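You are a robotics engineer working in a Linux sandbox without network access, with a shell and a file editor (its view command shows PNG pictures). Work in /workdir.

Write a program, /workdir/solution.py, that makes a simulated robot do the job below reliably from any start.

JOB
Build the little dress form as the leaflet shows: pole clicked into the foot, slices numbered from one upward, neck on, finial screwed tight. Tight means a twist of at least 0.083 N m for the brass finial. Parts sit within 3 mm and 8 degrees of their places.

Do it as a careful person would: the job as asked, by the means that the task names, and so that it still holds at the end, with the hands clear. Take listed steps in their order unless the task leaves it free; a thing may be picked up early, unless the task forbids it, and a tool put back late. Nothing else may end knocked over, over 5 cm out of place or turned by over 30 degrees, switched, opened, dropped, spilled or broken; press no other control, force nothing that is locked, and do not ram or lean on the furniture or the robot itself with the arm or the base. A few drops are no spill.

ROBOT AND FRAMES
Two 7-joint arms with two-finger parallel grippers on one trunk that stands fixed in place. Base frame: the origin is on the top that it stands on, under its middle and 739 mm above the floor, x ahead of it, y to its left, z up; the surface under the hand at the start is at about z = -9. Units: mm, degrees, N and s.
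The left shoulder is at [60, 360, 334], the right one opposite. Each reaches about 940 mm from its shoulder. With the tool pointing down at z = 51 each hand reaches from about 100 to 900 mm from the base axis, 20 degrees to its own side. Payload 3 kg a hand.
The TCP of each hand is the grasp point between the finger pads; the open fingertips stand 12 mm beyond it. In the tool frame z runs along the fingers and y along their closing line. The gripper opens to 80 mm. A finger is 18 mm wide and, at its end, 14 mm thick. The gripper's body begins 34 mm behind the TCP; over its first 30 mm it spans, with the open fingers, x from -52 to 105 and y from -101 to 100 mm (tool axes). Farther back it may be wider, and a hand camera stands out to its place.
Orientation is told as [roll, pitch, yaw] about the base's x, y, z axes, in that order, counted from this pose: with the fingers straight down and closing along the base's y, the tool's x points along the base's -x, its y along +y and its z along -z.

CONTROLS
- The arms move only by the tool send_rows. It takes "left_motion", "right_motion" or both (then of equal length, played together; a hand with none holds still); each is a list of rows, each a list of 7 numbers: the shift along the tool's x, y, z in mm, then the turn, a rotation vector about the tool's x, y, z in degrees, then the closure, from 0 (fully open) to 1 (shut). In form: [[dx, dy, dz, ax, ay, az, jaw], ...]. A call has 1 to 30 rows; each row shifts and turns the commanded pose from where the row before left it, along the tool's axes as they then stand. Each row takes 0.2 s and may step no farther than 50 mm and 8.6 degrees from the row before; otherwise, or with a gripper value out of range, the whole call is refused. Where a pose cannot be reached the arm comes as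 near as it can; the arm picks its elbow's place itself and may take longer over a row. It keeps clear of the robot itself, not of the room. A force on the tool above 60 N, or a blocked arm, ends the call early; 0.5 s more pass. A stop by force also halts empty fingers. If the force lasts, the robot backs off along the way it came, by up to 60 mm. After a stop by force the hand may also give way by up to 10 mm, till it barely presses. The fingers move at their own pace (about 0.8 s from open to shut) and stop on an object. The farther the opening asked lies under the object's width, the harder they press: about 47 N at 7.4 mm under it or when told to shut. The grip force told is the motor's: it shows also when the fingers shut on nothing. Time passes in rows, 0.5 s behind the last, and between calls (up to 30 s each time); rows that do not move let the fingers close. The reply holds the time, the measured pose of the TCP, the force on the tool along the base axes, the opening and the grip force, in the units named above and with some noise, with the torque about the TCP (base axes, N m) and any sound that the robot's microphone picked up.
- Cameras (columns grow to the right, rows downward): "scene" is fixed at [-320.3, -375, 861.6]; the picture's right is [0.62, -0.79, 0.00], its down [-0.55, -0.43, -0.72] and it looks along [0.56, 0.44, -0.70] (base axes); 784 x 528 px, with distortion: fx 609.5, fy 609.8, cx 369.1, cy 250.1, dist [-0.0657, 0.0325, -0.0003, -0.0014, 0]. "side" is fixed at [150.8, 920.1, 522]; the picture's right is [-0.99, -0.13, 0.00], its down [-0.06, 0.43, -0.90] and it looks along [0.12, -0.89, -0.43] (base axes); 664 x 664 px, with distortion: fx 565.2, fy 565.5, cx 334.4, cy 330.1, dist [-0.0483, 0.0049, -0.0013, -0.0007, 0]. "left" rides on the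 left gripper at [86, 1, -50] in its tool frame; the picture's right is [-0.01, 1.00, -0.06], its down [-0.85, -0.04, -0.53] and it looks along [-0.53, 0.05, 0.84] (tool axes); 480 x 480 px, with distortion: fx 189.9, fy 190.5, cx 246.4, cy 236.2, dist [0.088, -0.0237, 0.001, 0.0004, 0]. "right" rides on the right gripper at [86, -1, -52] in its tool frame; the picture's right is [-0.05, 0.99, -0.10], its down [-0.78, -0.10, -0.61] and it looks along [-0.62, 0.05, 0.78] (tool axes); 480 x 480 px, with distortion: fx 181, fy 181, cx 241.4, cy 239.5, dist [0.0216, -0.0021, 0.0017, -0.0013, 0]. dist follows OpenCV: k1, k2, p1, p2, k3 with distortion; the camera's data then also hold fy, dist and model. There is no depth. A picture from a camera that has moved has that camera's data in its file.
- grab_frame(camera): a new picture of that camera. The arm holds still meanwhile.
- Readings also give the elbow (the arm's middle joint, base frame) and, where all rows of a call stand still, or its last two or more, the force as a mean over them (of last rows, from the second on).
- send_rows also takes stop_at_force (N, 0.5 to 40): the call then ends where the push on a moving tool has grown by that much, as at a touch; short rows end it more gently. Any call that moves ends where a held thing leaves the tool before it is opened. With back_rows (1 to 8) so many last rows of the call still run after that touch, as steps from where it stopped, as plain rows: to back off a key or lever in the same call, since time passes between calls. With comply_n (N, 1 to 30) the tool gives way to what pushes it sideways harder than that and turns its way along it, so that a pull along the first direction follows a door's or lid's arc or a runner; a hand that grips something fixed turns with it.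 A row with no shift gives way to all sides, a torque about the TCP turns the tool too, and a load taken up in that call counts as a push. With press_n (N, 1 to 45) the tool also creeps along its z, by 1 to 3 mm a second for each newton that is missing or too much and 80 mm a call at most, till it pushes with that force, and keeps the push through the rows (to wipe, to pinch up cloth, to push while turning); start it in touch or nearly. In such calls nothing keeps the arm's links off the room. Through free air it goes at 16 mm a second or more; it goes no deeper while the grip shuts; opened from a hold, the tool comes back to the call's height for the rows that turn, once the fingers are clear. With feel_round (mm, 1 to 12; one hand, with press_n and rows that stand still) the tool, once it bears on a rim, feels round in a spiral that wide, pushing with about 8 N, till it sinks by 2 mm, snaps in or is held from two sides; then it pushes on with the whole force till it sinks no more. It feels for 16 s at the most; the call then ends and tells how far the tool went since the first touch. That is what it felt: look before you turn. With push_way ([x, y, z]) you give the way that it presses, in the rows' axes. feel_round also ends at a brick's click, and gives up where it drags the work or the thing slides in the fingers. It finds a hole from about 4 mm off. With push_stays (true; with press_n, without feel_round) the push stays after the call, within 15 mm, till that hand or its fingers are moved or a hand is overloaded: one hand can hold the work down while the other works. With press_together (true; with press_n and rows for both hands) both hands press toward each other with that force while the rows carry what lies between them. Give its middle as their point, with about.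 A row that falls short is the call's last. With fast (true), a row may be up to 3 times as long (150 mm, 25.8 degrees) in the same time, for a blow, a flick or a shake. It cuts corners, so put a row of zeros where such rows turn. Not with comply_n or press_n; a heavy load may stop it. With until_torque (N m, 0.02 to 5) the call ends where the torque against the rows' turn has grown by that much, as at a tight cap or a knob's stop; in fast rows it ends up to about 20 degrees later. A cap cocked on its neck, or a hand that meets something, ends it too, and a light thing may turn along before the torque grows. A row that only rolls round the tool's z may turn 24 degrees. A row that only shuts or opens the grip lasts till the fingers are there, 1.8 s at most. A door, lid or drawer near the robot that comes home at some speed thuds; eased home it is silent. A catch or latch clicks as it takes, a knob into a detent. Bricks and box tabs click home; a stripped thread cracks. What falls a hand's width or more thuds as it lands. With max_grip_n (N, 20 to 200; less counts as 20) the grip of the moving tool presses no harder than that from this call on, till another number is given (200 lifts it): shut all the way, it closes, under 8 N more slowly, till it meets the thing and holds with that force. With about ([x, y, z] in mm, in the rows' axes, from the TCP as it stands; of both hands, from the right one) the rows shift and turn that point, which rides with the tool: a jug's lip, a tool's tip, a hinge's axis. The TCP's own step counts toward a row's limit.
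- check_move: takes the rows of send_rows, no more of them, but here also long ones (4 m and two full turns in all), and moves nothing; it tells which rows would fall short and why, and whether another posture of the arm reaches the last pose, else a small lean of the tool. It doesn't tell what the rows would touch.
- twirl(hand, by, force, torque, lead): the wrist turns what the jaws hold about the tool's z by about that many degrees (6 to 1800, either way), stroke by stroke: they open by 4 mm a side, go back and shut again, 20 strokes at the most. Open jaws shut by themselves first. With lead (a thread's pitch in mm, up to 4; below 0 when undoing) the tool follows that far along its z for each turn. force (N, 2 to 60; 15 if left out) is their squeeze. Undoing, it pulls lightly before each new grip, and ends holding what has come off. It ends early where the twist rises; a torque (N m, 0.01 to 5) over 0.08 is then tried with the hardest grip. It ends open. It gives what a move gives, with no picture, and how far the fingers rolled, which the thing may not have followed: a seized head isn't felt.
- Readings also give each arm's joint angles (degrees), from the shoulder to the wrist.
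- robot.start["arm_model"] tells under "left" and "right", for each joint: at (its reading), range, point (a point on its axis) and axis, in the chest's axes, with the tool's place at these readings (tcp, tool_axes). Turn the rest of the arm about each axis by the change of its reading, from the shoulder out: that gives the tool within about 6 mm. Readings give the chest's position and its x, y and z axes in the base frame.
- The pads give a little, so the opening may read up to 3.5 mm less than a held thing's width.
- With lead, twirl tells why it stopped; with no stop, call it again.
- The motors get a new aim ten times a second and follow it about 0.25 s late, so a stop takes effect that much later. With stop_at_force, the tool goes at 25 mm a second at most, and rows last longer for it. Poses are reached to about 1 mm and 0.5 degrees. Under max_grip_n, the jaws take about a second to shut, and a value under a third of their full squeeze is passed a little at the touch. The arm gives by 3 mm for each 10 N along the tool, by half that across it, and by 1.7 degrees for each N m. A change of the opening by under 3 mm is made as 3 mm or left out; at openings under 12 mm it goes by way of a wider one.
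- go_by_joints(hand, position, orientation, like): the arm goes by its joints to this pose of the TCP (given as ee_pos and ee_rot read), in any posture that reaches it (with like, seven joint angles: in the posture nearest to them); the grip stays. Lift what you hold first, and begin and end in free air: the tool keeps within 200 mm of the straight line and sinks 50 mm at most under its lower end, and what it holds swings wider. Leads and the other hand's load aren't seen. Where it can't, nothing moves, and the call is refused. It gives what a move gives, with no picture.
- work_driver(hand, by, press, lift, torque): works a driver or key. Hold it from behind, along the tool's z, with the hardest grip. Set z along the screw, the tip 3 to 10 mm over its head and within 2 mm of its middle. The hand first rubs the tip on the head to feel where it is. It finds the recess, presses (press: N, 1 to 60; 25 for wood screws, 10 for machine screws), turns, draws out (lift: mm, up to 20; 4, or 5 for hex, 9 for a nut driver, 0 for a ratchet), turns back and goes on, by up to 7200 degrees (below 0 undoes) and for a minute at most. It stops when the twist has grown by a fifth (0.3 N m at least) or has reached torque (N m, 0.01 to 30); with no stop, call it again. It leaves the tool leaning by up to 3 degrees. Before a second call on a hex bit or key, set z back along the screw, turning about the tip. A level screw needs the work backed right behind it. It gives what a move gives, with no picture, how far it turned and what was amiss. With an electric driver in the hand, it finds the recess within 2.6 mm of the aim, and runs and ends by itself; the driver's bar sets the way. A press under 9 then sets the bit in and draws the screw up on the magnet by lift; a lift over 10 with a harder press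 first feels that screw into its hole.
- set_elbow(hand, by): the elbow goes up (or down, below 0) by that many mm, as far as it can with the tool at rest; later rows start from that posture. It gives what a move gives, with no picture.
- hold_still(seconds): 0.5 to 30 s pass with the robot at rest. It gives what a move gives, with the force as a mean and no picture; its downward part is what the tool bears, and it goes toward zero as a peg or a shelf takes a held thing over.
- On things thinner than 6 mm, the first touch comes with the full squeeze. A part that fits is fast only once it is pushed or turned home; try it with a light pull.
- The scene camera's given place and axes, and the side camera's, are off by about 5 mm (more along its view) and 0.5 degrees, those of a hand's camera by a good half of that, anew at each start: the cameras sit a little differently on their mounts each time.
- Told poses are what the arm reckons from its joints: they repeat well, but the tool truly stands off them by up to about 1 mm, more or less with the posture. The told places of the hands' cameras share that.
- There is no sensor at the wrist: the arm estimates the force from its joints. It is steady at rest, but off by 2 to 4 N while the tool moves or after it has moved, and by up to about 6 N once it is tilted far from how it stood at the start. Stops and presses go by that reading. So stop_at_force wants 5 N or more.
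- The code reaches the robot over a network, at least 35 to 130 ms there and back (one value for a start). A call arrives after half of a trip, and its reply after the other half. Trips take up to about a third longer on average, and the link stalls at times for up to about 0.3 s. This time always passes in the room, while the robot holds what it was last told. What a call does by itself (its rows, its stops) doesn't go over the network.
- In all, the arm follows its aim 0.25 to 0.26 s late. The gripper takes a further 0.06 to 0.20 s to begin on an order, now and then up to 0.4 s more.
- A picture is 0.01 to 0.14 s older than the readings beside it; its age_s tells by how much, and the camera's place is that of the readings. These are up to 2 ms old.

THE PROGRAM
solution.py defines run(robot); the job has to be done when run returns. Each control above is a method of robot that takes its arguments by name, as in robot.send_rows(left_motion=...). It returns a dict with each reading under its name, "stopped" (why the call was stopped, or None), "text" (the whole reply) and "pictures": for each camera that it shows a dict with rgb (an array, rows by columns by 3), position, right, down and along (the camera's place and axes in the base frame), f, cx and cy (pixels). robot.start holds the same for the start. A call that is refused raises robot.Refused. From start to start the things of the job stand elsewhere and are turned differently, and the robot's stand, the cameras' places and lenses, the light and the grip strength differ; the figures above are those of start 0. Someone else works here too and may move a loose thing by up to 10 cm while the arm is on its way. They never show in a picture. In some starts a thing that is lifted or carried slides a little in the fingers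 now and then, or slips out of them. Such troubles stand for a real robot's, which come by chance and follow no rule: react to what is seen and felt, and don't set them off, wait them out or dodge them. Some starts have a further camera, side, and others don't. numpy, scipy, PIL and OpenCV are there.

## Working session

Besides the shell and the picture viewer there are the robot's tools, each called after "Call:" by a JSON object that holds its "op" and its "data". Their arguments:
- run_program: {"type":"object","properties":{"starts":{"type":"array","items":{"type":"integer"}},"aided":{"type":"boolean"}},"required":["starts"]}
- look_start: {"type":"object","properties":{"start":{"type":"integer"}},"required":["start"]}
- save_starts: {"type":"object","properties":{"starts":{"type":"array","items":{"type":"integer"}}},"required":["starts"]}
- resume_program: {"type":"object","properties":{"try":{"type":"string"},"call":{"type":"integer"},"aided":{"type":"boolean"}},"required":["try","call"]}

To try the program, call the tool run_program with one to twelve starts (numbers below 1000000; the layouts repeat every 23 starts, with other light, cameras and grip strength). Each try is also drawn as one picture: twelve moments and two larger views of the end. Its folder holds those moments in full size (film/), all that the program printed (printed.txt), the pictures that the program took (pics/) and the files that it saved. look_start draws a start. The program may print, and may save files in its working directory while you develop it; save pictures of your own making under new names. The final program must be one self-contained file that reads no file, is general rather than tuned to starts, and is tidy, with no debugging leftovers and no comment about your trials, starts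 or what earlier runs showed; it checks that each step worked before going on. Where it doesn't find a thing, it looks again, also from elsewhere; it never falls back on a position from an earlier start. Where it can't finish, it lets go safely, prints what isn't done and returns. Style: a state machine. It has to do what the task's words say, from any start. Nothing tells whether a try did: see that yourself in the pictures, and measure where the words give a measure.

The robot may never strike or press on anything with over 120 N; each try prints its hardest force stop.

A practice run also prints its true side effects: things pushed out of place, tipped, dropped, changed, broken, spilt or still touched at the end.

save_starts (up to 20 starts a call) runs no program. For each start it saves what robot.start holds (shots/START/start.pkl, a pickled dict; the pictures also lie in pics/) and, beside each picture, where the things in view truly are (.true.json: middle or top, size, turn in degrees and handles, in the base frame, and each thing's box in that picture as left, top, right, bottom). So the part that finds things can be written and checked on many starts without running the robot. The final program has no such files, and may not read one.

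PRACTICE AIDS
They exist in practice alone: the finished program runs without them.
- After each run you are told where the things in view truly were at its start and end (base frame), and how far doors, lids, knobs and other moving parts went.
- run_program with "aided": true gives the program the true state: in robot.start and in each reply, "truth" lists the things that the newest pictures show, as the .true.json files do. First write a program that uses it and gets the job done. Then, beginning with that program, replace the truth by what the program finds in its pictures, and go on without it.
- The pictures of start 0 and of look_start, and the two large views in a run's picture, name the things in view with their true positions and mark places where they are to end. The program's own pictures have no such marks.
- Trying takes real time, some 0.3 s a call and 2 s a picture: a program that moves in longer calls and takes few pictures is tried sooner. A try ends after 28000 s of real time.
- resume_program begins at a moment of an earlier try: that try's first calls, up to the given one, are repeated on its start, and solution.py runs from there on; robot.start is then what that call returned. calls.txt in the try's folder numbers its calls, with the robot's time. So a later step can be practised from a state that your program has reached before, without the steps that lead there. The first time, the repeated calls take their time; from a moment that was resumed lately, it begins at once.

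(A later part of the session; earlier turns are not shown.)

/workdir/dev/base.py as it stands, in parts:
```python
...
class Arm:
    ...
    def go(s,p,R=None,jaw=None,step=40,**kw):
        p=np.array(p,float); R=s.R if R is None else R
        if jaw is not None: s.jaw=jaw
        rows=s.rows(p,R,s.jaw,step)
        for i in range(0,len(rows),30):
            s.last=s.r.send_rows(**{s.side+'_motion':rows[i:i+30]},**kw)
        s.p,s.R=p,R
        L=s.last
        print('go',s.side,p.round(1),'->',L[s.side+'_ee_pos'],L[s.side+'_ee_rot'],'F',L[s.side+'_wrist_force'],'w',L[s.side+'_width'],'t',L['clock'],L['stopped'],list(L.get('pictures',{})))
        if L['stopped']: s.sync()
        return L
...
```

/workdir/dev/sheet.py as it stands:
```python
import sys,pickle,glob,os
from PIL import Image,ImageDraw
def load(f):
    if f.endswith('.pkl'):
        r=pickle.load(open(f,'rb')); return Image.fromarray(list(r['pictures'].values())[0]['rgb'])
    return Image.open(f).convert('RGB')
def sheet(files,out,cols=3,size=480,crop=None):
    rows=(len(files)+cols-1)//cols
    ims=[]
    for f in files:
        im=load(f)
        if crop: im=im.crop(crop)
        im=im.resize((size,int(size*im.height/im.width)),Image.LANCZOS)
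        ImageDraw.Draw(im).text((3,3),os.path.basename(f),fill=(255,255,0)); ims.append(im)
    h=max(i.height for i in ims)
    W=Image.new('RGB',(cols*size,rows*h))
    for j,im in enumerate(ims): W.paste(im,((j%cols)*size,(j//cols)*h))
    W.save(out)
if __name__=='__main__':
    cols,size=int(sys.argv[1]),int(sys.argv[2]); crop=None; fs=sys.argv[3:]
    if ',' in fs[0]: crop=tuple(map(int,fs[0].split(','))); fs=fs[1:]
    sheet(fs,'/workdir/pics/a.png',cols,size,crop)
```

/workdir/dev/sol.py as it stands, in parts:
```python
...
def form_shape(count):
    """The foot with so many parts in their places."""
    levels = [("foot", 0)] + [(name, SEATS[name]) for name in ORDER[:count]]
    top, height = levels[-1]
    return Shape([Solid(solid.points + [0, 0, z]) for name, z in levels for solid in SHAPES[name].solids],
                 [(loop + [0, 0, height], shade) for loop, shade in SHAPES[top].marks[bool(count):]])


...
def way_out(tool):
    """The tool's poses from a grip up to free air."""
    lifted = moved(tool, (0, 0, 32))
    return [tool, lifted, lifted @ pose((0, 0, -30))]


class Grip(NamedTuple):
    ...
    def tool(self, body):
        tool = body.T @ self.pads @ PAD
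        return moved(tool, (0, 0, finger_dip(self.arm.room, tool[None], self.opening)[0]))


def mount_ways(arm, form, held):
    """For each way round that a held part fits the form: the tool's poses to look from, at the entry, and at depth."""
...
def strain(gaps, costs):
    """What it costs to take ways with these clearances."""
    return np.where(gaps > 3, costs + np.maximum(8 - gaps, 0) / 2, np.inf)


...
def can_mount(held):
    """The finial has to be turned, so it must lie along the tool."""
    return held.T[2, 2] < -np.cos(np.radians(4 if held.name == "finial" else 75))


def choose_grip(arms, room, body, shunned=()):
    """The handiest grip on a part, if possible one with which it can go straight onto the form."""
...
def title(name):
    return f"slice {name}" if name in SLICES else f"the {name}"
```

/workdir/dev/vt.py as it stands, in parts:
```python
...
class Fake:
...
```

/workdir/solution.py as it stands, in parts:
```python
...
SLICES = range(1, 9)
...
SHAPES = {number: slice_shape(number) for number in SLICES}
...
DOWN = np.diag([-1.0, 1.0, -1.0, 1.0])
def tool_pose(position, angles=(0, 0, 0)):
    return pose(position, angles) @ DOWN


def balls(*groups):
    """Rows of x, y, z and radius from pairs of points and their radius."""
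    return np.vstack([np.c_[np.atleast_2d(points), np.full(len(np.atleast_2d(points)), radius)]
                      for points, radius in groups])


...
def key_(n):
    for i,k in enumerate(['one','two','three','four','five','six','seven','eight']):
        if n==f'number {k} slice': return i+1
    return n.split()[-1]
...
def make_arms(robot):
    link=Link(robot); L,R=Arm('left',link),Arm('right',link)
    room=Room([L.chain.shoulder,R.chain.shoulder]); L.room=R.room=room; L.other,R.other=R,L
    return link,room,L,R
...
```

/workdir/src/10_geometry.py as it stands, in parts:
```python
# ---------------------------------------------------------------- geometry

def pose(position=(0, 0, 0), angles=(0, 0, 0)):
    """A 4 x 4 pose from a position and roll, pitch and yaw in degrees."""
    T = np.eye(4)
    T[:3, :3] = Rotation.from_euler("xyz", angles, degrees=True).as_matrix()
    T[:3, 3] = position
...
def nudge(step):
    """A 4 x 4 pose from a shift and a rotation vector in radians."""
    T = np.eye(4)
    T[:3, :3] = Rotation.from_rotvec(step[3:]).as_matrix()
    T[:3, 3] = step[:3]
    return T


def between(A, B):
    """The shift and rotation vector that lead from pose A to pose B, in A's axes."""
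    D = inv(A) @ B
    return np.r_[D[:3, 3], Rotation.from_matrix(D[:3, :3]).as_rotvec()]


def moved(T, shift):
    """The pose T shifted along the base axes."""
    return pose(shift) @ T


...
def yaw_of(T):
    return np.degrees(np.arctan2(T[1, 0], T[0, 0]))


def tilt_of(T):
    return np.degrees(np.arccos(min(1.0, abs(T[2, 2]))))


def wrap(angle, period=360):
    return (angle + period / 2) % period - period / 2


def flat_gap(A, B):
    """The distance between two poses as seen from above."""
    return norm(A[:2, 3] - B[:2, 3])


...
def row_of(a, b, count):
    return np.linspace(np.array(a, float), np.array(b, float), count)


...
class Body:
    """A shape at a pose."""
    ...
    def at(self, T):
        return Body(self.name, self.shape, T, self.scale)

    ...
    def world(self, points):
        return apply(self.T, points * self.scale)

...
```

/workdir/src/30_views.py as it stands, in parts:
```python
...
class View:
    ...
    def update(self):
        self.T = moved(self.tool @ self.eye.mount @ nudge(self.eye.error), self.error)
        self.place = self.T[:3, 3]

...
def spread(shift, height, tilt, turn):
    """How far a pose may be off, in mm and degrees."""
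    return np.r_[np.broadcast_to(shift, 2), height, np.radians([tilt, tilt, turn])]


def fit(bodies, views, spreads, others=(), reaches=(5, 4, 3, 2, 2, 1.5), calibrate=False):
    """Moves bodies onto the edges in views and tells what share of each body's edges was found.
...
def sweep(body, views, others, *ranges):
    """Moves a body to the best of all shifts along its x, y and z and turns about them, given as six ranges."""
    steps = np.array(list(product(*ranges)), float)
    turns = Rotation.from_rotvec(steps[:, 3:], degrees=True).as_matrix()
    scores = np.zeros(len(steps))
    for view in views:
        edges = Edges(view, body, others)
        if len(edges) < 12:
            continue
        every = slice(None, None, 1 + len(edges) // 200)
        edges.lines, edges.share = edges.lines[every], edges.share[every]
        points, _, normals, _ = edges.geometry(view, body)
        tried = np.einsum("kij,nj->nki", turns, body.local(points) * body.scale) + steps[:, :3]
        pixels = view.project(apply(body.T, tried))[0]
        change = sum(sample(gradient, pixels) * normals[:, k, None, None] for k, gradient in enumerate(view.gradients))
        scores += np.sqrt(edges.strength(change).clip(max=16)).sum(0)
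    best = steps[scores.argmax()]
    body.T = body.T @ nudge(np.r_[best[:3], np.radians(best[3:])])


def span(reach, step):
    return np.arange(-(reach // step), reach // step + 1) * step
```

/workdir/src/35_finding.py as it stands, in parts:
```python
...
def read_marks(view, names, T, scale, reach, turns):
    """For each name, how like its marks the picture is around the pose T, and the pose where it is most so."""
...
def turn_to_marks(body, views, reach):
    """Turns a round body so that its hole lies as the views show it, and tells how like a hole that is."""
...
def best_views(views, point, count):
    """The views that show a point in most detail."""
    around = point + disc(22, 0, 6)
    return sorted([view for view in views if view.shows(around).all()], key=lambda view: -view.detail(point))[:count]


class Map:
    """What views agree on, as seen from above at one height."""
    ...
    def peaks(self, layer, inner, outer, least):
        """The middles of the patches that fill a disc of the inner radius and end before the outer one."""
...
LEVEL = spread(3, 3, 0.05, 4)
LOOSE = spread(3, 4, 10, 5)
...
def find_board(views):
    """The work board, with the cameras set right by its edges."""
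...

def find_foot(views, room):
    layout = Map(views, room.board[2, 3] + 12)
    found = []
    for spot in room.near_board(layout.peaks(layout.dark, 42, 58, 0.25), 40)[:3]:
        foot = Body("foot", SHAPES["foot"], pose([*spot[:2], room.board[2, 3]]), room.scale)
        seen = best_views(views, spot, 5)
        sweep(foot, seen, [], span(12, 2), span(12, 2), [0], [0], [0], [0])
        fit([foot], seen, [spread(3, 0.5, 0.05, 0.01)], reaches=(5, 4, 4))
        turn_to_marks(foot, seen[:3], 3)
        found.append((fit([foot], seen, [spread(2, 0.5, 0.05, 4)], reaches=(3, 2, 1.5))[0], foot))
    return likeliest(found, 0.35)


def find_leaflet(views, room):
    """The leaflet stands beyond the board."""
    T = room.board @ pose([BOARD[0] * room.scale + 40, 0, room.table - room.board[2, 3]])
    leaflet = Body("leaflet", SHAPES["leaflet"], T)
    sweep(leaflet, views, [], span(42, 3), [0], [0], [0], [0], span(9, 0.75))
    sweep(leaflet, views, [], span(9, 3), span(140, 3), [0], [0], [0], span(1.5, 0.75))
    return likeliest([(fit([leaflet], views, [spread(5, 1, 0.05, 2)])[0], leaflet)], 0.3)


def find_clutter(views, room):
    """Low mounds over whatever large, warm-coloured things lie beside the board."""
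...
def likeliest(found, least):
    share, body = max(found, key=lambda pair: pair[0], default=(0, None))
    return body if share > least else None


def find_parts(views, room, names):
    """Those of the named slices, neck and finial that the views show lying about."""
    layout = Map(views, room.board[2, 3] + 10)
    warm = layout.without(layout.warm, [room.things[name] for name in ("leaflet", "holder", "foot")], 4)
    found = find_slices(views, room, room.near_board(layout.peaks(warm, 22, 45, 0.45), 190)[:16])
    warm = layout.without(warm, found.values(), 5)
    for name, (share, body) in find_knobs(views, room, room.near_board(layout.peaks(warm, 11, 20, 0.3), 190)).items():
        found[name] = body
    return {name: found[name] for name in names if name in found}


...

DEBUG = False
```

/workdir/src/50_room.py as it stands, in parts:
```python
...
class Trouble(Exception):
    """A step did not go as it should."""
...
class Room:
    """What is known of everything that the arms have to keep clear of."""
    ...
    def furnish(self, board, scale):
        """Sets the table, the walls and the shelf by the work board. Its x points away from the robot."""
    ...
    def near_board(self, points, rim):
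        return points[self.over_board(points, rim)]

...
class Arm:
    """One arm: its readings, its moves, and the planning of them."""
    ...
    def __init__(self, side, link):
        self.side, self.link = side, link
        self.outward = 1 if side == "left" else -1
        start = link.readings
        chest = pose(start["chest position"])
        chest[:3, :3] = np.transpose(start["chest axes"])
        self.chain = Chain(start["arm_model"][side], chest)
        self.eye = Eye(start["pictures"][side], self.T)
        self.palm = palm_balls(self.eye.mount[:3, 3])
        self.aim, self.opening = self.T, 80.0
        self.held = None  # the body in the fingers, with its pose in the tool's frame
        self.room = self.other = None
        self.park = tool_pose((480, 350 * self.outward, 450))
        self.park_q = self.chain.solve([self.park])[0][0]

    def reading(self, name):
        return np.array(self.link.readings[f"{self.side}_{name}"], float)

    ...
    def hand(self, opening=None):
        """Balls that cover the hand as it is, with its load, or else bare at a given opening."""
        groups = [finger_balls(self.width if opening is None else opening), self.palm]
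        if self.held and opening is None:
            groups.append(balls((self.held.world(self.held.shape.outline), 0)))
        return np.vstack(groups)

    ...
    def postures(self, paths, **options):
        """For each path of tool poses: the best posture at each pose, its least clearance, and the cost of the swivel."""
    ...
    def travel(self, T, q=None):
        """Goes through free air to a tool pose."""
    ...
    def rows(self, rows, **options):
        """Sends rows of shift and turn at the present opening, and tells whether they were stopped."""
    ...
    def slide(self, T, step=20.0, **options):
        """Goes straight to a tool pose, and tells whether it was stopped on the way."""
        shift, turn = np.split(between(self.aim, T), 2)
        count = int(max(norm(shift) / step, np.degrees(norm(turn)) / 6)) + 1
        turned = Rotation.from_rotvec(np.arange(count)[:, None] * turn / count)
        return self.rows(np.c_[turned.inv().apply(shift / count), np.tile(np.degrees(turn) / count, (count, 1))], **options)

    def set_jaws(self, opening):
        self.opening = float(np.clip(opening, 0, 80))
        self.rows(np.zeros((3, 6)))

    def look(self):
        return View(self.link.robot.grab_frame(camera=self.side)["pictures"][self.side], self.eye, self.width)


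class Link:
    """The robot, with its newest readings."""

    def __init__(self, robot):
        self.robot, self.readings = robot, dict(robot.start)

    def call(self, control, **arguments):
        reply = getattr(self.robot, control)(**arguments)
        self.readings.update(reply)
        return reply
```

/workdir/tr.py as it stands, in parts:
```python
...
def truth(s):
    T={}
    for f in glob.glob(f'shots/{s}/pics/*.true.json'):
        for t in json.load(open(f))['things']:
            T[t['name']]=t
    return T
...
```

```bash
cd /workdir && python3 - <<'E'
p='src/50_room.py'; s=open(p).read()
s=s.replace('''    def set_jaws(self, opening):''','''    def rise(self, height, step=20.0, **options):
        return self.slide(moved(self.aim, (0, 0, height)), step, **options)

    def slide_exactly(self, T):
        """Goes straight to a tool pose, and tries again while the readings say that it stands beside it."""
        for _ in range(3):
            self.slide(T)
            if flat_gap(self.T, T) < 0.6:
                break
            self.rise(3)

    def stow(self):
        if np.abs(self.q - self.park_q).max() > 10:
            self.travel(self.park, self.park_q)

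    def set_jaws(self, opening):''')
s=s.replace('''        self.robot, self.readings = robot, dict(robot.start)
''','''        self.robot, self.readings, self.sounds = robot, dict(robot.start), ""
''')
s=s.replace('''        self.readings.update(reply)
''','''        self.readings.update(reply)
        self.sounds += str(reply.get("heard", ""))
''')
s=s.replace('"""The robot, with its newest readings."""','"""The robot, with its newest readings and the sounds that it has heard."""')
s=s.replace('''            groups.append(balls((self.held.world(self.held.shape.outline), 0)))
''','''            outline = self.held.world(self.held.shape.outline)
            groups.append(balls((outline, 0), (row_of(*self.held.world(np.outer([6, self.held.shape.height - 6], UP)), 12), 5)))
''')
open(p,'w').write(s)
p='src/10_geometry.py'; s=open(p).read()
s=s.replace('''geometry

def pose(''','''geometry

UP = np.array([0.0, 0.0, 1.0])


def pose(''')
open(p,'w').write(s)

p='src/35_finding.py'; s=open(p).read()
a=s.index('def find_foot('); b=s.index('def find_leaflet(')
s=s[:a]+'''def find_form(views, room, count):
    """The foot, with so many parts on it."""
    layout = Map(views, room.board[2, 3] + 12)
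    found = []
    for spot in room.near_board(layout.peaks(layout.dark + layout.warm * (count > 1), 42, 58, 0.2), 60)[:3 + count // 2]:
        form = Body("form", form_shape(count), pose([*spot[:2], room.board[2, 3]]), room.scale)
        seen = best_views(views, spot, 6)
        foot = Body("foot", SHAPES["foot"], form.T, room.scale)
        sweep(foot, seen, [], span(24, 2), span(24, 2), [0], [0], [0], [0])
        fit([foot], seen, [spread(3, 0.5, 0.05, 0.01)], reaches=(4, 4))
        if count:
            turned = [form.at(foot.T @ pose(angles=(0, 0, turn))) for turn in range(0, 180, 10)]
            form = max(turned, key=lambda body: sweep(body, seen[:4], [], *[[0]] * 6))
        else:
            turn_to_marks(foot, seen[:3], 3)
            form.T = foot.T
        found.append((fit([form], seen, [spread(2, 0.5, 0.05, 4)], reaches=(3, 2, 1.5))[0], form))
        if found[-1][0] > 0.6:
            break
    return likeliest(found, 0.35)


'''+s[b:]
s=s.replace('''("leaflet", "holder", "foot")], 4)''','''("leaflet", "holder", "form")], 4)''')
s=s.replace('''DEBUG = False

''','''def take_stock(views, room, count):
    """Fills the room with what the views show, so many parts being on the form, and tells what they do not show."""
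    board = find_board(views)
    if board is None:
        return ["board"]
    room.furnish(board.T, board.scale)
    holder = Body("holder", SHAPES["holder"], board.T @ pose(HOLDER_ON_BOARD * board.scale, (0, 0, 90)), board.scale)
    fixed = {"holder": holder, "leaflet": find_leaflet(views, room), "form": find_form(views, room, count)}
    if None in fixed.values():
        return [name for name, body in fixed.items() if body is None]
    room.things = fixed
    room.things.update(find_parts(views, room, ORDER[count:]))
    if not count:
        room.things.update(find_pole(views, room))
    bodies = [board, *room.others("leaflet")]
    fit(bodies, views, [LOOSE if tilt_of(body.T) > 0.5 else LEVEL for body in bodies], reaches=(3, 3, 2, 2, 1.5), calibrate=True)
    room.furnish(board.T, board.scale)
    room.around += find_clutter(views, room)
    return [name for name in ORDER[count:] if name not in room.things]


def find_pole(views, room):
    pole = Body("pole", SHAPES["pole"], moved(room.things["holder"].T, 4 * UP), room.scale)
    share = fit([pole], views, [spread(2, 1, 1, 4)], room.others("pole"))[0]
    return {"pole": pole} if share > 0.4 else {}


def recognise(body, view, others, slack):
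    """Fits a part to one close view, and tells whether it is there and is the part that it was taken for."""
    share = fit([body], [view], [slack], others, (6, 5, 4, 3, 2, 2, 1.5))[0]
    if DEBUG: print("   recognise", body.name, round(share, 2))
    if body.name not in SLICES:
        return share > 0.4
    reads = {number: read[0] for number, read in read_marks(view, SLICES, body.T, body.scale, 2, [0]).items()}
    if DEBUG: print("   reads", np.round(list(reads.values()), 2))
    return share > 0.4 and reads[body.name] > max(reads.values()) - 0.02


def study_load(held, view):
    """The part in the fingers where a view shows it, with its pose in the tool's frame; None if it is not there."""
    body = held.at(view.tool @ held.T)
    if body.name in SLICES:
        score, T = read_marks(view, [body.name], body.T, body.scale, 14, span(48, 4))[body.name]
        if DEBUG: print("   load read", round(score, 2))
        body.T = T if score > 0.5 else body.T
    sweep(body, [view], [], span(3, 1.5), span(3, 1.5), span(4, 2), *[span(200 / body.height, 100 / body.height)] * 2, [0])
    share = fit([body], [view], [spread(3, 2, 4, 5)])[0]
    if DEBUG: print("   load", round(share, 2))
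    return body.at(inv(view.tool) @ body.T) if share > 0.35 else None


DEBUG = False

''')
open(p,'w').write(s)
p='src/30_views.py'; s=open(p).read()
s=s.replace('''    body.T = body.T @ nudge(np.r_[best[:3], np.radians(best[3:])])
''','''    body.T = body.T @ nudge(np.r_[best[:3], np.radians(best[3:])])
    return scores.max() / max(count, 40)
''').replace('''    scores = np.zeros(len(steps))
''','''    scores, count = np.zeros(len(steps)), 0
''').replace('''.clip(max=16)).sum(0)
''','''.clip(max=16)).sum(0)
        count += len(edges)
''').replace('''given as six ranges."""''','''given as six ranges.

    Tells how strong its edges are there.
    """''')
open(p,'w').write(s)
E
cat > src/60_job.py <<'E'
# ---------------------------------------------------------------- the job

class State(Enum):
    SURVEY = auto()    # look the bench over and find everything on it
    FETCH = auto()     # take up the next part
    SET_DOWN = auto()  # lay it on a free spot, so that it can be taken better
    LINE_UP = auto()   # bring it over the form
    PLUG = auto()      # click the pole into the foot
    THREAD = auto()    # slip a slice or the neck over the pole
    SCREW = auto()     # run the finial down its thread
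    TIGHTEN = auto()   # twist it tight
    INSPECT = auto()   # see that the part sits in its place
    RECOVER = auto()   # get the hand free after a step went wrong
    LEAVE = auto()     # let go and take the hands away
    DONE = auto()


# Where the left hand looks from, as position and roll, pitch and yaw; the right hand mirrors it.
OUTLOOKS = np.array([(400, 300, 250, 0, 0, 60), (340, 60, 240, 0, 20, 0), (380, 300, 240, 0, -20, -90),
                     (380, 40, 230, 0, 35, -90), (340, 140, 250, 0, 15, -180)], float)


class Builder:
    """The state machine. Each state's method does its step, checks it, and names the next state."""

    PATIENCE = 8  # setbacks with one part

    def __init__(self, robot):
        self.link = Link(robot)
        self.arms = [Arm(side, self.link) for side in ("left", "right")]
        self.room = Room([arm.chain.shoulder for arm in self.arms])
        for arm, other in zip(self.arms, self.arms[::-1]):
            arm.room, arm.other = self.room, other
        self.arm = self.arms[0]
        self.count = self.setbacks = self.surveys = 0
        self.tried = []  # the grips used on the present part
        self.way = None  # the tool's poses from over the form down onto it

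    @property
    def part(self):
        return ORDER[self.count]

    @property
    def form(self):
        return self.room.things["form"]

    def run(self):
        state = State.SURVEY
        while state is not State.DONE:
            try:
                state = getattr(self, state.name.lower())()
            except (Trouble, self.link.robot.Refused) as trouble:
                print(f"{state.name}: {trouble}")
                self.setbacks += 1
                if state is State.LEAVE:
                    state = State.DONE
                else:
                    state = State.RECOVER if self.setbacks <= self.PATIENCE else State.LEAVE
        left = ORDER[self.count:]
        print("Not done: " + ", ".join(map(title, left)) if left else "The dress form is built.")

    def tour(self):
        """Pictures of the bench from both hands, from somewhat other places each time."""
        chance, views = np.random.default_rng(self.surveys), []
        for arm in self.arms:
            arm.other.stow()
            arm.set_jaws(80)
            for outlook in OUTLOOKS + bool(self.surveys) * chance.uniform(-1, 1, OUTLOOKS.shape) * [50, 50, 10, 0, 5, 20]:
                outlook = outlook * [1, arm.outward, 1, 1, 1, arm.outward]
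                T = tool_pose(outlook[:3] + 30 * UP * bool(self.count), outlook[3:])
                q, gaps, _ = arm.postures([[T]])
                if gaps[0] > 10:
                    arm.travel(T, q[0, 0])
                    views.append(arm.look())
            self.arm = arm
        self.surveys += 1
        return views

    def survey(self):
        if not self.surveys:
            for arm in self.arms:
                arm.rise(max(0, 380 - arm.aim[2, 3]))
        unseen = take_stock(self.tour(), self.room, self.count)
        unseen = [name for name in unseen if name not in ORDER[self.count + 1:]]
        if unseen:
            raise Trouble(f"{title(unseen[0])} is not in sight")
        return State.FETCH

    def fetch(self):
        body = self.room.things.get(self.part)
        if body is None:
            return State.SURVEY
        grip = choose_grip(self.arms, self.room, body, self.tried)
        self.arm = arm = grip.arm
        arm.other.stow()
        arm.set_jaws(grip.opening)
        arm.travel(way_out(grip.tool(body))[-1], grip.q)
        if not recognise(body, arm.look(), self.room.others(body.name), spread(2, 0.3, 0.5, 3)):
            raise Trouble(f"{title(body.name)} is not where it was")
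        self.tried.append(grip)
        down, lifted, free = way_out(grip.tool(body))
        arm.slide(lifted)
        if arm.slide(down, 5, stop_at_force=7):
            if arm.T[2, 3] > down[2, 3] + 4:
                raise Trouble(f"the fingers met something on the way to {title(body.name)}")
            arm.rise(1.5)
        arm.set_jaws(0)
        if arm.width < 6:
            raise Trouble(f"the fingers missed {title(body.name)}")
        arm.held = self.room.things.pop(body.name).at(inv(arm.T) @ body.T)
        if arm.slide(lifted, 10) or arm.slide(free):
            raise Trouble(f"{title(body.name)} did not come up")
        self.check_load()
        return State.LINE_UP

    def check_load(self):
        """Sees how the part lies in the fingers, and gives the view."""
        view = self.arm.look()
        held = study_load(self.arm.held, view) if self.arm.width > 6 else None
        if held is None:
            raise Trouble(f"{title(self.part)} is not in the fingers as it should be")
        self.arm.held = held
        return view

    def check_form(self, view):
        """Sees where the form stands, and gives it with the top of the pole, if that is in, found most exactly."""
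        form = self.form
        load = [self.arm.held.at(view.tool @ self.arm.held.T)] if self.arm.held else []
        others = load + self.room.others("form")
        share = fit([form], [view], [spread(2, 0.1, 0.05, 3)], others)[0]
        if DEBUG: print("   form", round(share, 2))
        if share < 0.35:
            raise Trouble("the form is not where it was")
        return form

    def line_up(self):
        arm = self.arm
        ways = mount_ways(arm, self.form, arm.held)
        q, gaps, costs = arm.postures(ways, opening=min(80, arm.width + 14))
        costs = strain(gaps, costs) + np.abs(q[:, 0] - arm.q).max(1) / 100
        if np.isinf(costs.min()) or not can_mount(arm.held):
            return State.SET_DOWN
        k = costs.argmin()
        arm.travel(ways[k][0], q[k, 0])
        form = self.check_form(self.check_load())
        self.way = mount_ways(arm, form, arm.held)[k]
        arm.slide(moved(self.way[1], 12 * UP))
        arm.slide_exactly(moved(self.way[1], 4 * UP))
        return {"pole": State.PLUG, "finial": State.SCREW}.get(self.part, State.THREAD)

    def lower(self, beyond):
        """Lowers the part onto the form until it meets something, and tells how far past the entry it got."""
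        self.arm.slide(moved(self.way[2], -beyond * UP), 3, stop_at_force=7)
        return self.way[1][2, 3] - self.arm.T[2, 3]

    def let_go(self):
        """Opens the fingers, and draws back to where the form can be seen."""
        arm = self.arm
        arm.set_jaws(arm.width + 14)
        arm.held = None
        arm.slide(moved(self.way[1], (40 if self.part in ("pole", "finial") else 20) * UP))

    def plug(self):
        arm = self.arm
        self.link.sounds = ""
        if self.lower(3) < 14:
            raise Trouble("the pole did not enter the foot")
        rest = arm.aim
        while "snap" not in self.link.sounds and arm.aim[2, 3] > rest[2, 3] - 35:
            missing = 54 - arm.reading("wrist_force")[2]
            if missing < 3 or arm.rise(-min(6, missing / 4), 2):
                break
        pushed = arm.reading("wrist_force")[2]
        arm.slide(moved(rest, (arm.T[2, 3] - rest[2, 3]) * UP), 5)
        if "snap" not in self.link.sounds and pushed < 48:
            raise Trouble("the pole did not click")
        self.let_go()
        return State.INSPECT

    def thread(self):
        if self.lower(0) < 20:
            raise Trouble(f"{title(self.part)} did not go over the pole")
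        self.let_go()
        return State.INSPECT

    def screw(self):
        arm = self.arm
        if arm.held and self.lower(3) < 1:
            raise Trouble("the finial did not go onto its stud")
        arm.held = None
        for _ in range(4):
            if self.link.call("twirl", hand=arm.side, by=900, lead=1.0)["stopped"]:
                break
        arm.aim, arm.opening = arm.T, arm.width
        return State.TIGHTEN

    def tighten(self):
        arm = self.arm
        roll = np.array([0, 0, 0, 0, 0, 1.0])
        arm.rows([-8 * roll] * 3 + [roll] * 5)
        idle = arm.reading("wrist_torque")[2]
        arm.set_jaws(0)
        arm.rows([roll] * 5)
        twist = arm.reading("wrist_torque")[2] - idle
        if DEBUG: print("   twist", idle, twist)
        if twist < 0.16:
            arm.set_jaws(arm.width + 14)
            self.setbacks += 1
            return State.SCREW if self.setbacks <= self.PATIENCE else State.LEAVE
        self.let_go()
        return State.INSPECT

    def inspect(self):
        view = self.arm.look()
        form = self.form
        seat = form.T @ pose(SEATS[self.part] * form.scale * UP)
        body = Body(self.part, SHAPES[self.part], seat, form.scale)
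        there = recognise(body, view, [form], spread(0.6, 4, 1, 3))
        if DEBUG: print("   seat", between(seat, body.T).round(2))
        if not there or abs(body.T[2, 3] - seat[2, 3]) > 3:
            raise Trouble(f"{title(self.part)} is not in its place")
        self.count, self.setbacks, self.tried = self.count + 1, 0, []
        form.shape = form_shape(self.count)
        return State.FETCH if self.count < len(ORDER) else State.LEAVE

    def set_down(self):
        return State.LEAVE

    def recover(self):
        arm = self.arm
        if arm.held and arm.width > 6:
            arm.rise(30)
            return State.LINE_UP
        arm.held = None
        arm.set_jaws(max(arm.opening, arm.width + 14))
        arm.rise(40)
        return State.SURVEY

    def leave(self):
        for arm in (self.arm, self.arm.other):
            arm.stow()
        return State.DONE


def run(robot):
    Builder(robot).run()
E
cat > dev/wrap.py <<'E'


# ---- dev wrapper
DEBUG = True
import pickle, time, traceback
np.set_printoptions(precision=2, suppress=True, linewidth=170)
def key_(n):
    for i,k in enumerate(['one','two','three','four','five','six','seven','eight']):
        if n==f'number {k} slice': return i+1
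    return n.split()[-1]
def pack(r):
    r=dict(r); r['pictures']={k:{**p,'rgb':cv2.imencode('.png',p['rgb'],[cv2.IMWRITE_PNG_COMPRESSION,1])[1]} for k,p in r.get('pictures',{}).items()}
    return r
class Spy:
    def __init__(s,robot):
        s.r=robot; s.Refused=robot.Refused; s.start=robot.start; s.n=0; s.pics=0; s.truth={}
        s.f=None if getattr(robot,'replay',0) else open('log.pkl','wb'); s.put(('start',{},pack(robot.start)))
    def put(s,x):
        if s.f: pickle.dump(x,s.f); s.f.flush()
    def __getattr__(s,name):
        def call(**kw):
            s.n+=1
            try: r=getattr(s.r,name)(**kw)
            except s.Refused as e:
                s.put((name,kw,str(e))); print('   !refused',s.n,name,str(e)[:110]); raise
            s.put((name,kw,pack(r))); s.pics+=name=='grab_frame'
            for t in r.get('truth',[]) if name=='grab_frame' else []: s.truth[key_(t['name'])]=t
            odd=[l[:90] for l in r['text'].split('\n') if l.startswith(('heard','stopped','fingers rolled')) or 'leant' in l or 'short' in l]
            if odd: print('   !',s.n,name,odd)
            return r
        return call
def _state(name):
    old=getattr(Builder,name)
    def new(self):
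        spy=self.link.robot; t=time.process_time()
        print(f"{name} {ORDER[min(self.count,10)]} call {spy.n} pic {spy.pics} t {self.link.readings['clock']}")
        spy.put(('state',name,dict(count=self.count,arm=self.arm.side,things={k:(b.T,b.scale) for k,b in self.room.things.items()},board=self.room.board,scale=self.room.scale,
            eyes=[a.eye.error.copy() for a in self.arms],casts=[a.eye.cast for a in self.arms],held=self.arm.held and (self.arm.held.name,self.arm.held.T),way=self.way,surveys=self.surveys,aims=[(a.aim,a.opening) for a in self.arms])))
        try: return old(self)
        finally:
            a=self.arm
            if name=='survey':
                print('   eyes',[a.eye.error[:3] for a in self.arms],'scale %.3f'%self.room.scale,'cpu %.0f'%(time.process_time()-t),{k:round(np.degrees(np.arccos(b.T[2,2].clip(-1,1)))) for k,b in self.room.things.items() if b.T[2,2]<.9995})
                E=[b.world(b.shape.height/2*UP)-spy.truth[k]['centre'] for k,b in self.room.things.items() if k in spy.truth and k in ORDER]
                if E: print('   err mean',np.mean(E,0),'max',np.abs(E).max(0))
            if name in('fetch','line_up') and a.held:
                H=DOWN@a.held.T
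                print('   held',a.side,H[:3,3],Rotation.from_matrix(H[:3,:3]).as_euler('xyz',degrees=True).round(1),'w',a.width,'tool',a.reading('ee_pos'),a.reading('ee_rot'))
            if name=='line_up' and self.way: print('   hover off',(a.T-self.way[1])[:3,3],'form',self.form.T[:3,3],'%.1f'%yaw_of(self.form.T),[spy.truth['foot'][k] for k in('centre','yaw')] if 'foot' in spy.truth else '')
    setattr(Builder,name,new)
for _s in State:
    if _s is not State.DONE: _state(_s.name.lower())
_lower=Builder.lower
def _low(self,*a):
    d=_lower(self,*a); print('   lowered %.1f'%d,'F',self.arm.reading('wrist_force'),'off',(self.arm.T-self.way[1])[:2,3]); return d
Builder.lower=_low
_run=run
def run(robot):
    try: _run(Spy(robot))
    except Exception: print(traceback.format_exc())
E
cat > dev/deploy.sh <<'E'
#!/bin/sh
cd /workdir; cat src/*.py dev/wrap.py "$@" > solution.py; python3 -m py_compile solution.py && wc -l solution.py
E
chmod +x dev/deploy.sh; dev/deploy.sh
./py <<'E'
link,room,L,R=make_arms(Fake(pickle.load(open('/workdir/shots/0/start.pkl','rb'))))
for a in (L,R): link.readings[a.side+'_joint angles']=a.park_q
for a in (L,R):
    for o in OUTLOOKS:
        o=o*[1,a.outward,1,1,1,a.outward]; T=tool_pose(o[:3],o[3:]); q,g,c=a.postures([[T]]); C=T@a.eye.mount
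        print(o,g,c,q[0,0].round(),C[:3,3].round(),C[:3,2])
E
```

```text
1607 solution.py
[400. 300. 250.   0.   0.  60.] [40.97] [0.] [ 10. -30.   0. 161.   0.  49.  70.] [357. 226. 299.] [ 0.23  0.49 -0.84]
[340.  60. 240.   0.  20.   0.] [31.21] [0.] [ 42.  -8.   0. 140.  15.  63.  33.] [277.  60. 316.] [ 0.21  0.05 -0.98]
[380. 300. 240.   0. -20. -90.] [31.21] [0.] [   3.  -33.    0.  166.   27.   49. -105.] [380. 397. 257.] [ 0.05 -0.79 -0.61]
[380.  40. 230.   0.  35. -90.] [20.79] [0.] [ 53.   8.   0. 124. -20.  79. -27.] [380.  82. 319.] [ 0.05  0.05 -1.  ]
[ 340.  140.  250.    0.   15. -180.] [41.53] [0.] [  40.  -33.    0.  167.  -17.   36. -127.] [410. 140. 320.] [-0.3  -0.05 -0.95]
[ 400. -300.  250.    0.    0.  -60.] [41.27] [2.5] [ -9. -31.  20. 161.  13.  50.  60.] [ 355. -225.  303.] [ 0.35 -0.51 -0.78]
[340. -60. 240.   0.  20.  -0.] [31.21] [0.] [ 42.  -8.   0. 140.  15.  63.  33.] [276. -61. 320.] [ 0.32  0.05 -0.95]
[ 380. -300.  240.    0.  -20.   90.] [31.21] [2.5] [ -16.  -34.   20.  165.   39.   55. -115.] [ 381. -400.  260.] [-0.05  0.85 -0.52]
[380. -40. 230.   0.  35.  90.] [20.79] [0.] [ 53.   8.   0. 123. -20.  79. -27.] [381. -81. 323.] [-0.05  0.06 -1.  ]
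[ 340. -140.  250.    0.   15.  180.] [41.53] [5.] [   8.  -40.   40.  167.   24.   37. -155.] [ 411. -139.  324.] [-0.4  -0.05 -0.92]
```

Call:
{"op": "run_program", "data": {"starts": [0], "aided": true}}

```text
start 0: the program ran to its end; ended at 177 s after 111 calls; force stops 0; side effects: form slice1 is still touched; picture: runs/016_start0/film.png
truly, at the start (base frame, mm): iron foot middle [291.0, -13.0, 24.0], turned -95.0 degrees; number one slice middle [263.0, -360.0, 2.0], turned 82.0 degrees; number two slice middle [271.0, -119.0, 5.0], turned -117.0 degrees; number three slice middle [125.0, 56.0, -1.0], turned 97.0 degrees; number four slice middle [334.0, 298.0, 5.0], turned -1.0 degrees; number five slice middle [387.0, 18.0, 5.0], turned -6.0 degrees; number six slice middle [376.0, 141.0, 5.0], turned 179.0 degrees; number seven slice middle [219.0, 293.0, 5.0], turned -166.0 degrees; number eight slice middle [153.0, -220.0, 5.0], turned 77.0 degrees; wooden neck middle [485.0, 309.0, 3.0], turned -7.0 degrees; flat pole middle [359.0, -116.0, 84.0], turned 79.0 degrees; brass finial middle [440.0, 288.0, 11.0], turned -16.0 degrees; leaflet middle [557.0, -68.0, 124.0], turned -102.0 degrees; blue work board middle [292.0, 2.0, 6.0], turned -101.0 degrees; orange t-shirt middle [359.0, 520.0, 22.0], its own corners (two of the hem, then the upper outer ends) [[366.0, 484.0, -2.0], [374.0, 510.0, -7.0], [453.0, 560.0, -8.0], [254.0, 512.0, -7.0]], the middle of its top edge [349.0, 566.0, -7.0], 21% lying open
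truly, at the end (base frame, mm): iron foot middle [292.0, -12.0, 24.0], turned -95.0 degrees; number one slice middle [456.0, -350.0, 405.0], turned -1.0 degrees; number two slice middle [272.0, -119.0, 5.0], turned -117.0 degrees; number three slice middle [125.0, 56.0, -1.0], turned 97.0 degrees; number four slice middle [334.0, 298.0, 5.0], turned -1.0 degrees; number five slice middle [387.0, 18.0, 5.0], turned -6.0 degrees; number six slice middle [376.0, 141.0, 5.0], turned 179.0 degrees; number seven slice middle [219.0, 294.0, 5.0], turned -166.0 degrees; number eight slice middle [154.0, -220.0, 5.0], turned 77.0 degrees; wooden neck middle [485.0, 309.0, 3.0], turned -7.0 degrees; flat pole middle [292.0, -12.0, 114.0], turned 85.0 degrees; brass finial middle [440.0, 289.0, 11.0], turned -16.0 degrees
  -0.11 -21.39] [-26.6 -37.8  39.3] w 29.0 tool [333.2  51.4 231.4] [-0.2 45.  55.1]
   hover off [41.69 64.08 39.34] form [291.74 -12.71  -3.15] 85.1 [[292.0, -12.0, 24.0], -95.0]
LINE_UP: slice 1 is not in the fingers as it should be
recover 1 call 91 pic 28 t 159.5
line_up 1 call 92 pic 28 t 160.7
   load read 0.29
   load 0.13
   held right [  7.73  -0.11 -21.39] [-26.6 -37.8  39.3] w 29.0 tool [333.1  51.4 231.7] [-0.2 45.  55.1]
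   hover off [41.59 64.08 39.64] form [291.74 -12.71  -3.15] 85.1 [[292.0, -12.0, 24.0], -95.0]
LINE_UP: slice 1 is not in the fingers as it should be
recover 1 call 94 pic 29 t 161.7
line_up 1 call 95 pic 29 t 162.9
   load read 0.29
   load 0.12
   held right [  7.73  -0.11 -21.39] [-26.6 -37.8  39.3] w 29.0 tool [333.3  51.6 232.3] [-0.2 45.  55.1]
   hover off [41.79 64.28 40.24] form [291.74 -12.71  -3.15] 85.1 [[292.0, -12.0, 24.0], -95.0]
LINE_UP: slice 1 is not in the fingers as it should be
recover 1 call 97 pic 30 t 163.9
line_up 1 call 98 pic 30 t 165.1
   load read 0.29
   load 0.1
   held right [  7.73  -0.11 -21.39] [-26.6 -37.8  39.3] w 29.0 tool [333.1  51.4 232.1] [-0.2 45.  55.1]
   hover off [41.59 64.08 40.04] form [291.74 -12.71  -3.15] 85.1 [[292.0, -12.0, 24.0], -95.0]
LINE_UP: slice 1 is not in the fingers as it should be
recover 1 call 100 pic 31 t 166.0
line_up 1 call 101 pic 31 t 167.2
   load read 0.28
   load 0.12
   held right [  7.73  -0.11 -21.39] [-26.6 -37.8  39.3] w 29.0 tool [333.3  51.4 232. ] [-0.2 45.  55.1]
   hover off [41.79 64.08 39.94] form [291.74 -12.71  -3.15] 85.1 [[292.0, -12.0, 24.0], -95.0]
LINE_UP: slice 1 is not in the fingers as it should be
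recover 1 call 103 pic 32 t 168.2
line_up 1 call 104 pic 32 t 169.4
   load read 0.27
   load 0.12
   held right [  7.73  -0.11 -21.39] [-26.6 -37.8  39.3] w 29.0 tool [333.   51.5 232.3] [-0.2 45.  55.1]
   hover off [41.49 64.18 40.24] form [291.74 -12.71  -3.15] 85.1 [[292.0, -12.0, 24.0], -95.0]
LINE_UP: slice 1 is not in the fingers as it should be
recover 1 call 106 pic 33 t 170.3
line_up 1 call 107 pic 33 t 171.5
   load read 0.27
   load 0.11
   held right [  7.73  -0.11 -21.39] [-26.6 -37.8  39.3] w 28.7 tool [333.3  51.6 232.4] [-0.2 45.  55.1]
   hover off [41.79 64.28 40.34] form [291.74 -12.71  -3.15] 85.1 [[292.0, -12.0, 24.0], -95.0]
LINE_UP: slice 1 is not in the fingers as it should be
leave 1 call 109 pic 34 t 172.4
Not done: slice 1, slice 2, slice 3, slice 4, slice 5, slice 6, slice 7, slice 8, the neck, the finial
```

```bash
cd /workdir; head -42 runs/016_start0/printed.txt; ls runs/016_start0/pics | grep png | tr '\n' ' '; python3 dev/sheet.py 5 360 $(ls runs/016_start0/pics/*.png | grep -v '/000_' | sed -n '11,20p')
```

```text
survey pole call 0 pic 0 t 0.0
knob [485.   307.5    6.64] [np.float64(0.86), np.float64(0.41)]
knob [440.   287.5    6.64] [np.float64(0.36), np.float64(0.73)]
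knob [282.5  430.     6.64] [np.float64(0.34), np.float64(0.38)]
knob [257.5  497.5    6.64] [np.float64(0.29), np.float64(0.29)]
knob [  60.   -110.      6.64] [np.float64(0.21), np.float64(0.23)]
knob [402.5  447.5    6.64] [np.float64(0.29), np.float64(0.48)]
knob [347.5  435.     6.64] [np.float64(0.35), np.float64(0.31)]
knob [430.   472.5    6.64] [np.float64(0.53), np.float64(0.43)]
   eyes [array([ 0.92, -3.29,  2.28]), array([-0.06,  1.74, 10.21])] scale 0.999 cpu 10 {1: 4, 'neck': 14}
   err mean [ 0.53 -0.   -0.27] max [1.   0.43 0.8 ]
fetch pole call 27 pic 10 t 44.8
   recognise pole 0.82
   load 0.82
   held right [   0.62    0.11 -140.8 ] [-0.1 -0.5  0.4] w 11.2 tool [ 358.9 -115.8  205.3] [ 0.   0.2 78.7]
line_up pole call 36 pic 12 t 66.9
   load 0.85
   form 0.77
   held right [   0.41    0.11 -140.87] [-0.1 -0.3  0.2] w 11.2 tool [291.2 -13.  196.2] [-0.1  0.5 85.4]
   hover off [-0.31 -0.32  4.14] form [291.33 -13.06  -2.93] 85.7 [[291.0, -13.0, 24.0], -95.0]
plug pole call 40 pic 13 t 70.6
   ! 41 send_rows ['stopped in row 9 (right hand): the force on the tool changed by as much as was asked; the ']
   lowered 18.0 F [0.2 0.1 1.6] off [-0.21  0.08]
   ! 45 send_rows ['heard: snap']
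inspect pole call 48 pic 13 t 82.2
   recognise pole 0.69
   seat [-0.03 -0.1   0.95 -0.    0.   -0.01]
fetch 1 call 49 pic 14 t 82.2
   recognise 1 0.07
   reads [0.12 0.28 0.11 0.29 0.1  0.28 0.16 0.29]
FETCH: slice 1 is not where it was
recover 1 call 54 pic 15 t 91.2
survey 1 call 56 pic 15 t 93.9
knob [485.   310.     5.99] [np.float64(0.94), np.float64(0.53)]
knob [440.   287.5    5.99] [np.float64(0.34), np.float64(0.77)]
knob [282.5  430.     5.99] [np.float64(0.32), np.float64(0.28)]
knob [255.   497.5    5.99] [np.float64(0.32), np.float64(0.26)]
knob [  57.5  -112.5     5.99] [np.float64(0.16), np.float64(0.2)]
knob [430.   475.     5.99] [np.float64(0.31), np.float64(0.33)]
knob [  50.   -165.      5.99] [np.float64(0.15), np.float64(0.22)]
knob [402.5  450.     5.99] [np.float64(0.29), np.float64(0.4)]
   eyes [array([ 0.72, -3.03,  2.96]), array([-0.59,  1.88, 11.36])] scale 0.997 cpu 11 {'neck': 13}
000_left.png 000_right.png 000_scene.png 000_side.png 008_left.png 011_left.png 013_left.png 016_left.png 018_left.png 023_right.png 026_right.png 028_right.png 031_right.png 033_right.png 037_right.png 044_right.png 047_right.png 060_right.png 067_left.png 073_left.png 075_left.png 078_left.png 080_left.png 083_left.png 088_right.png 090_right.png 092_right.png 095_right.png 097_right.png 101_right.png 108_right.png 111_right.png 115_right.png 118_right.png 121_right.png 124_right.png 128_right.png 131_right.png 
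```

View /workdir/pics/a.png

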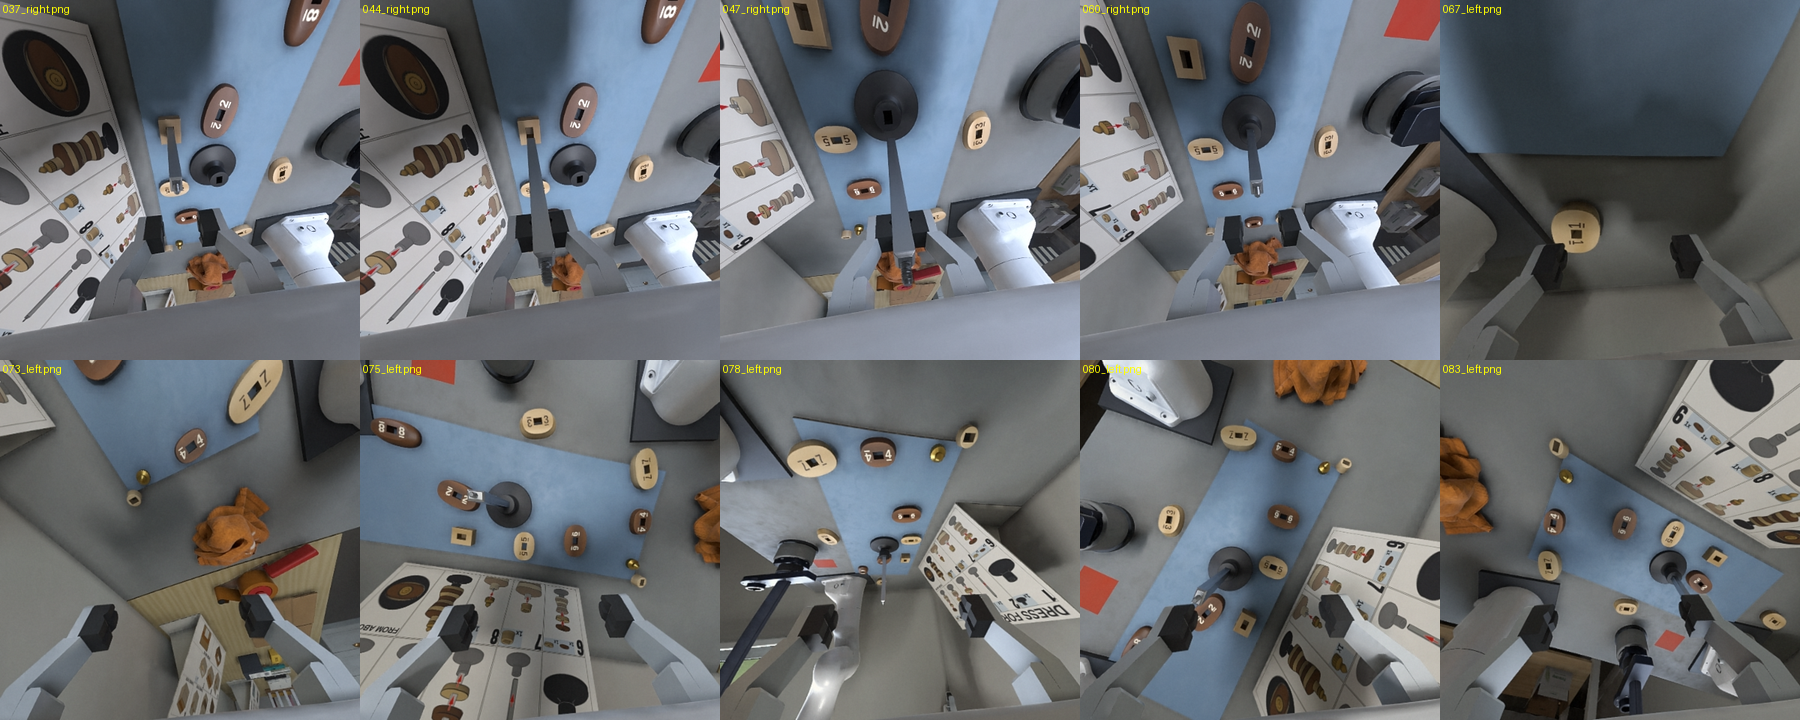

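```bash
cd /workdir && sed -n '43,72p' runs/016_start0/printed.txt; python3 dev/sheet.py 4 440 runs/016_start0/pics/{101,108,111,115}_right.png
```

```text
   err mean [ 0.21 -0.13 -0.61] max [1.11 0.93 0.98]
fetch 1 call 79 pic 25 t 132.9
   recognise 1 0.99
   reads [0.91 0.16 0.83 0.13 0.8  0.17 0.84 0.17]
   ! 83 send_rows ['right hand out of reach, approached as far as the arm can: row 2 (row 2: the arm would mee']
   load read 0.18
   load 0.06
   held right [  7.73  -0.11 -21.39] [-26.6 -37.8  39.3] w 29.4 tool [ 226.8 -396.2   65.2] [-0.1 45.  42.4]
FETCH: slice 1 is not in the fingers as it should be
recover 1 call 88 pic 27 t 155.3
line_up 1 call 89 pic 27 t 156.5
   load read 0.28
   load 0.11
   held right [  7.73  -0.11 -21.39] [-26.6 -37.8  39.3] w 29.0 tool [333.2  51.4 231.4] [-0.2 45.  55.1]
   hover off [41.69 64.08 39.34] form [291.74 -12.71  -3.15] 85.1 [[292.0, -12.0, 24.0], -95.0]
LINE_UP: slice 1 is not in the fingers as it should be
recover 1 call 91 pic 28 t 159.5
line_up 1 call 92 pic 28 t 160.7
   load read 0.29
   load 0.13
   held right [  7.73  -0.11 -21.39] [-26.6 -37.8  39.3] w 29.0 tool [333.1  51.4 231.7] [-0.2 45.  55.1]
   hover off [41.59 64.08 39.64] form [291.74 -12.71  -3.15] 85.1 [[292.0, -12.0, 24.0], -95.0]
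LINE_UP: slice 1 is not in the fingers as it should be
recover 1 call 94 pic 29 t 161.7
line_up 1 call 95 pic 29 t 162.9
   load read 0.29
   load 0.12
   held right [  7.73  -0.11 -21.39] [-26.6 -37.8  39.3] w 29.0 tool [333.3  51.6 232.3] [-0.2 45.  55.1]
   hover off [41.79 64.28 40.24] form [291.74 -12.71  -3.15] 85.1 [[292.0, -12.0, 24.0], -95.0]
LINE_UP: slice 1 is not in the fingers as it should be
```

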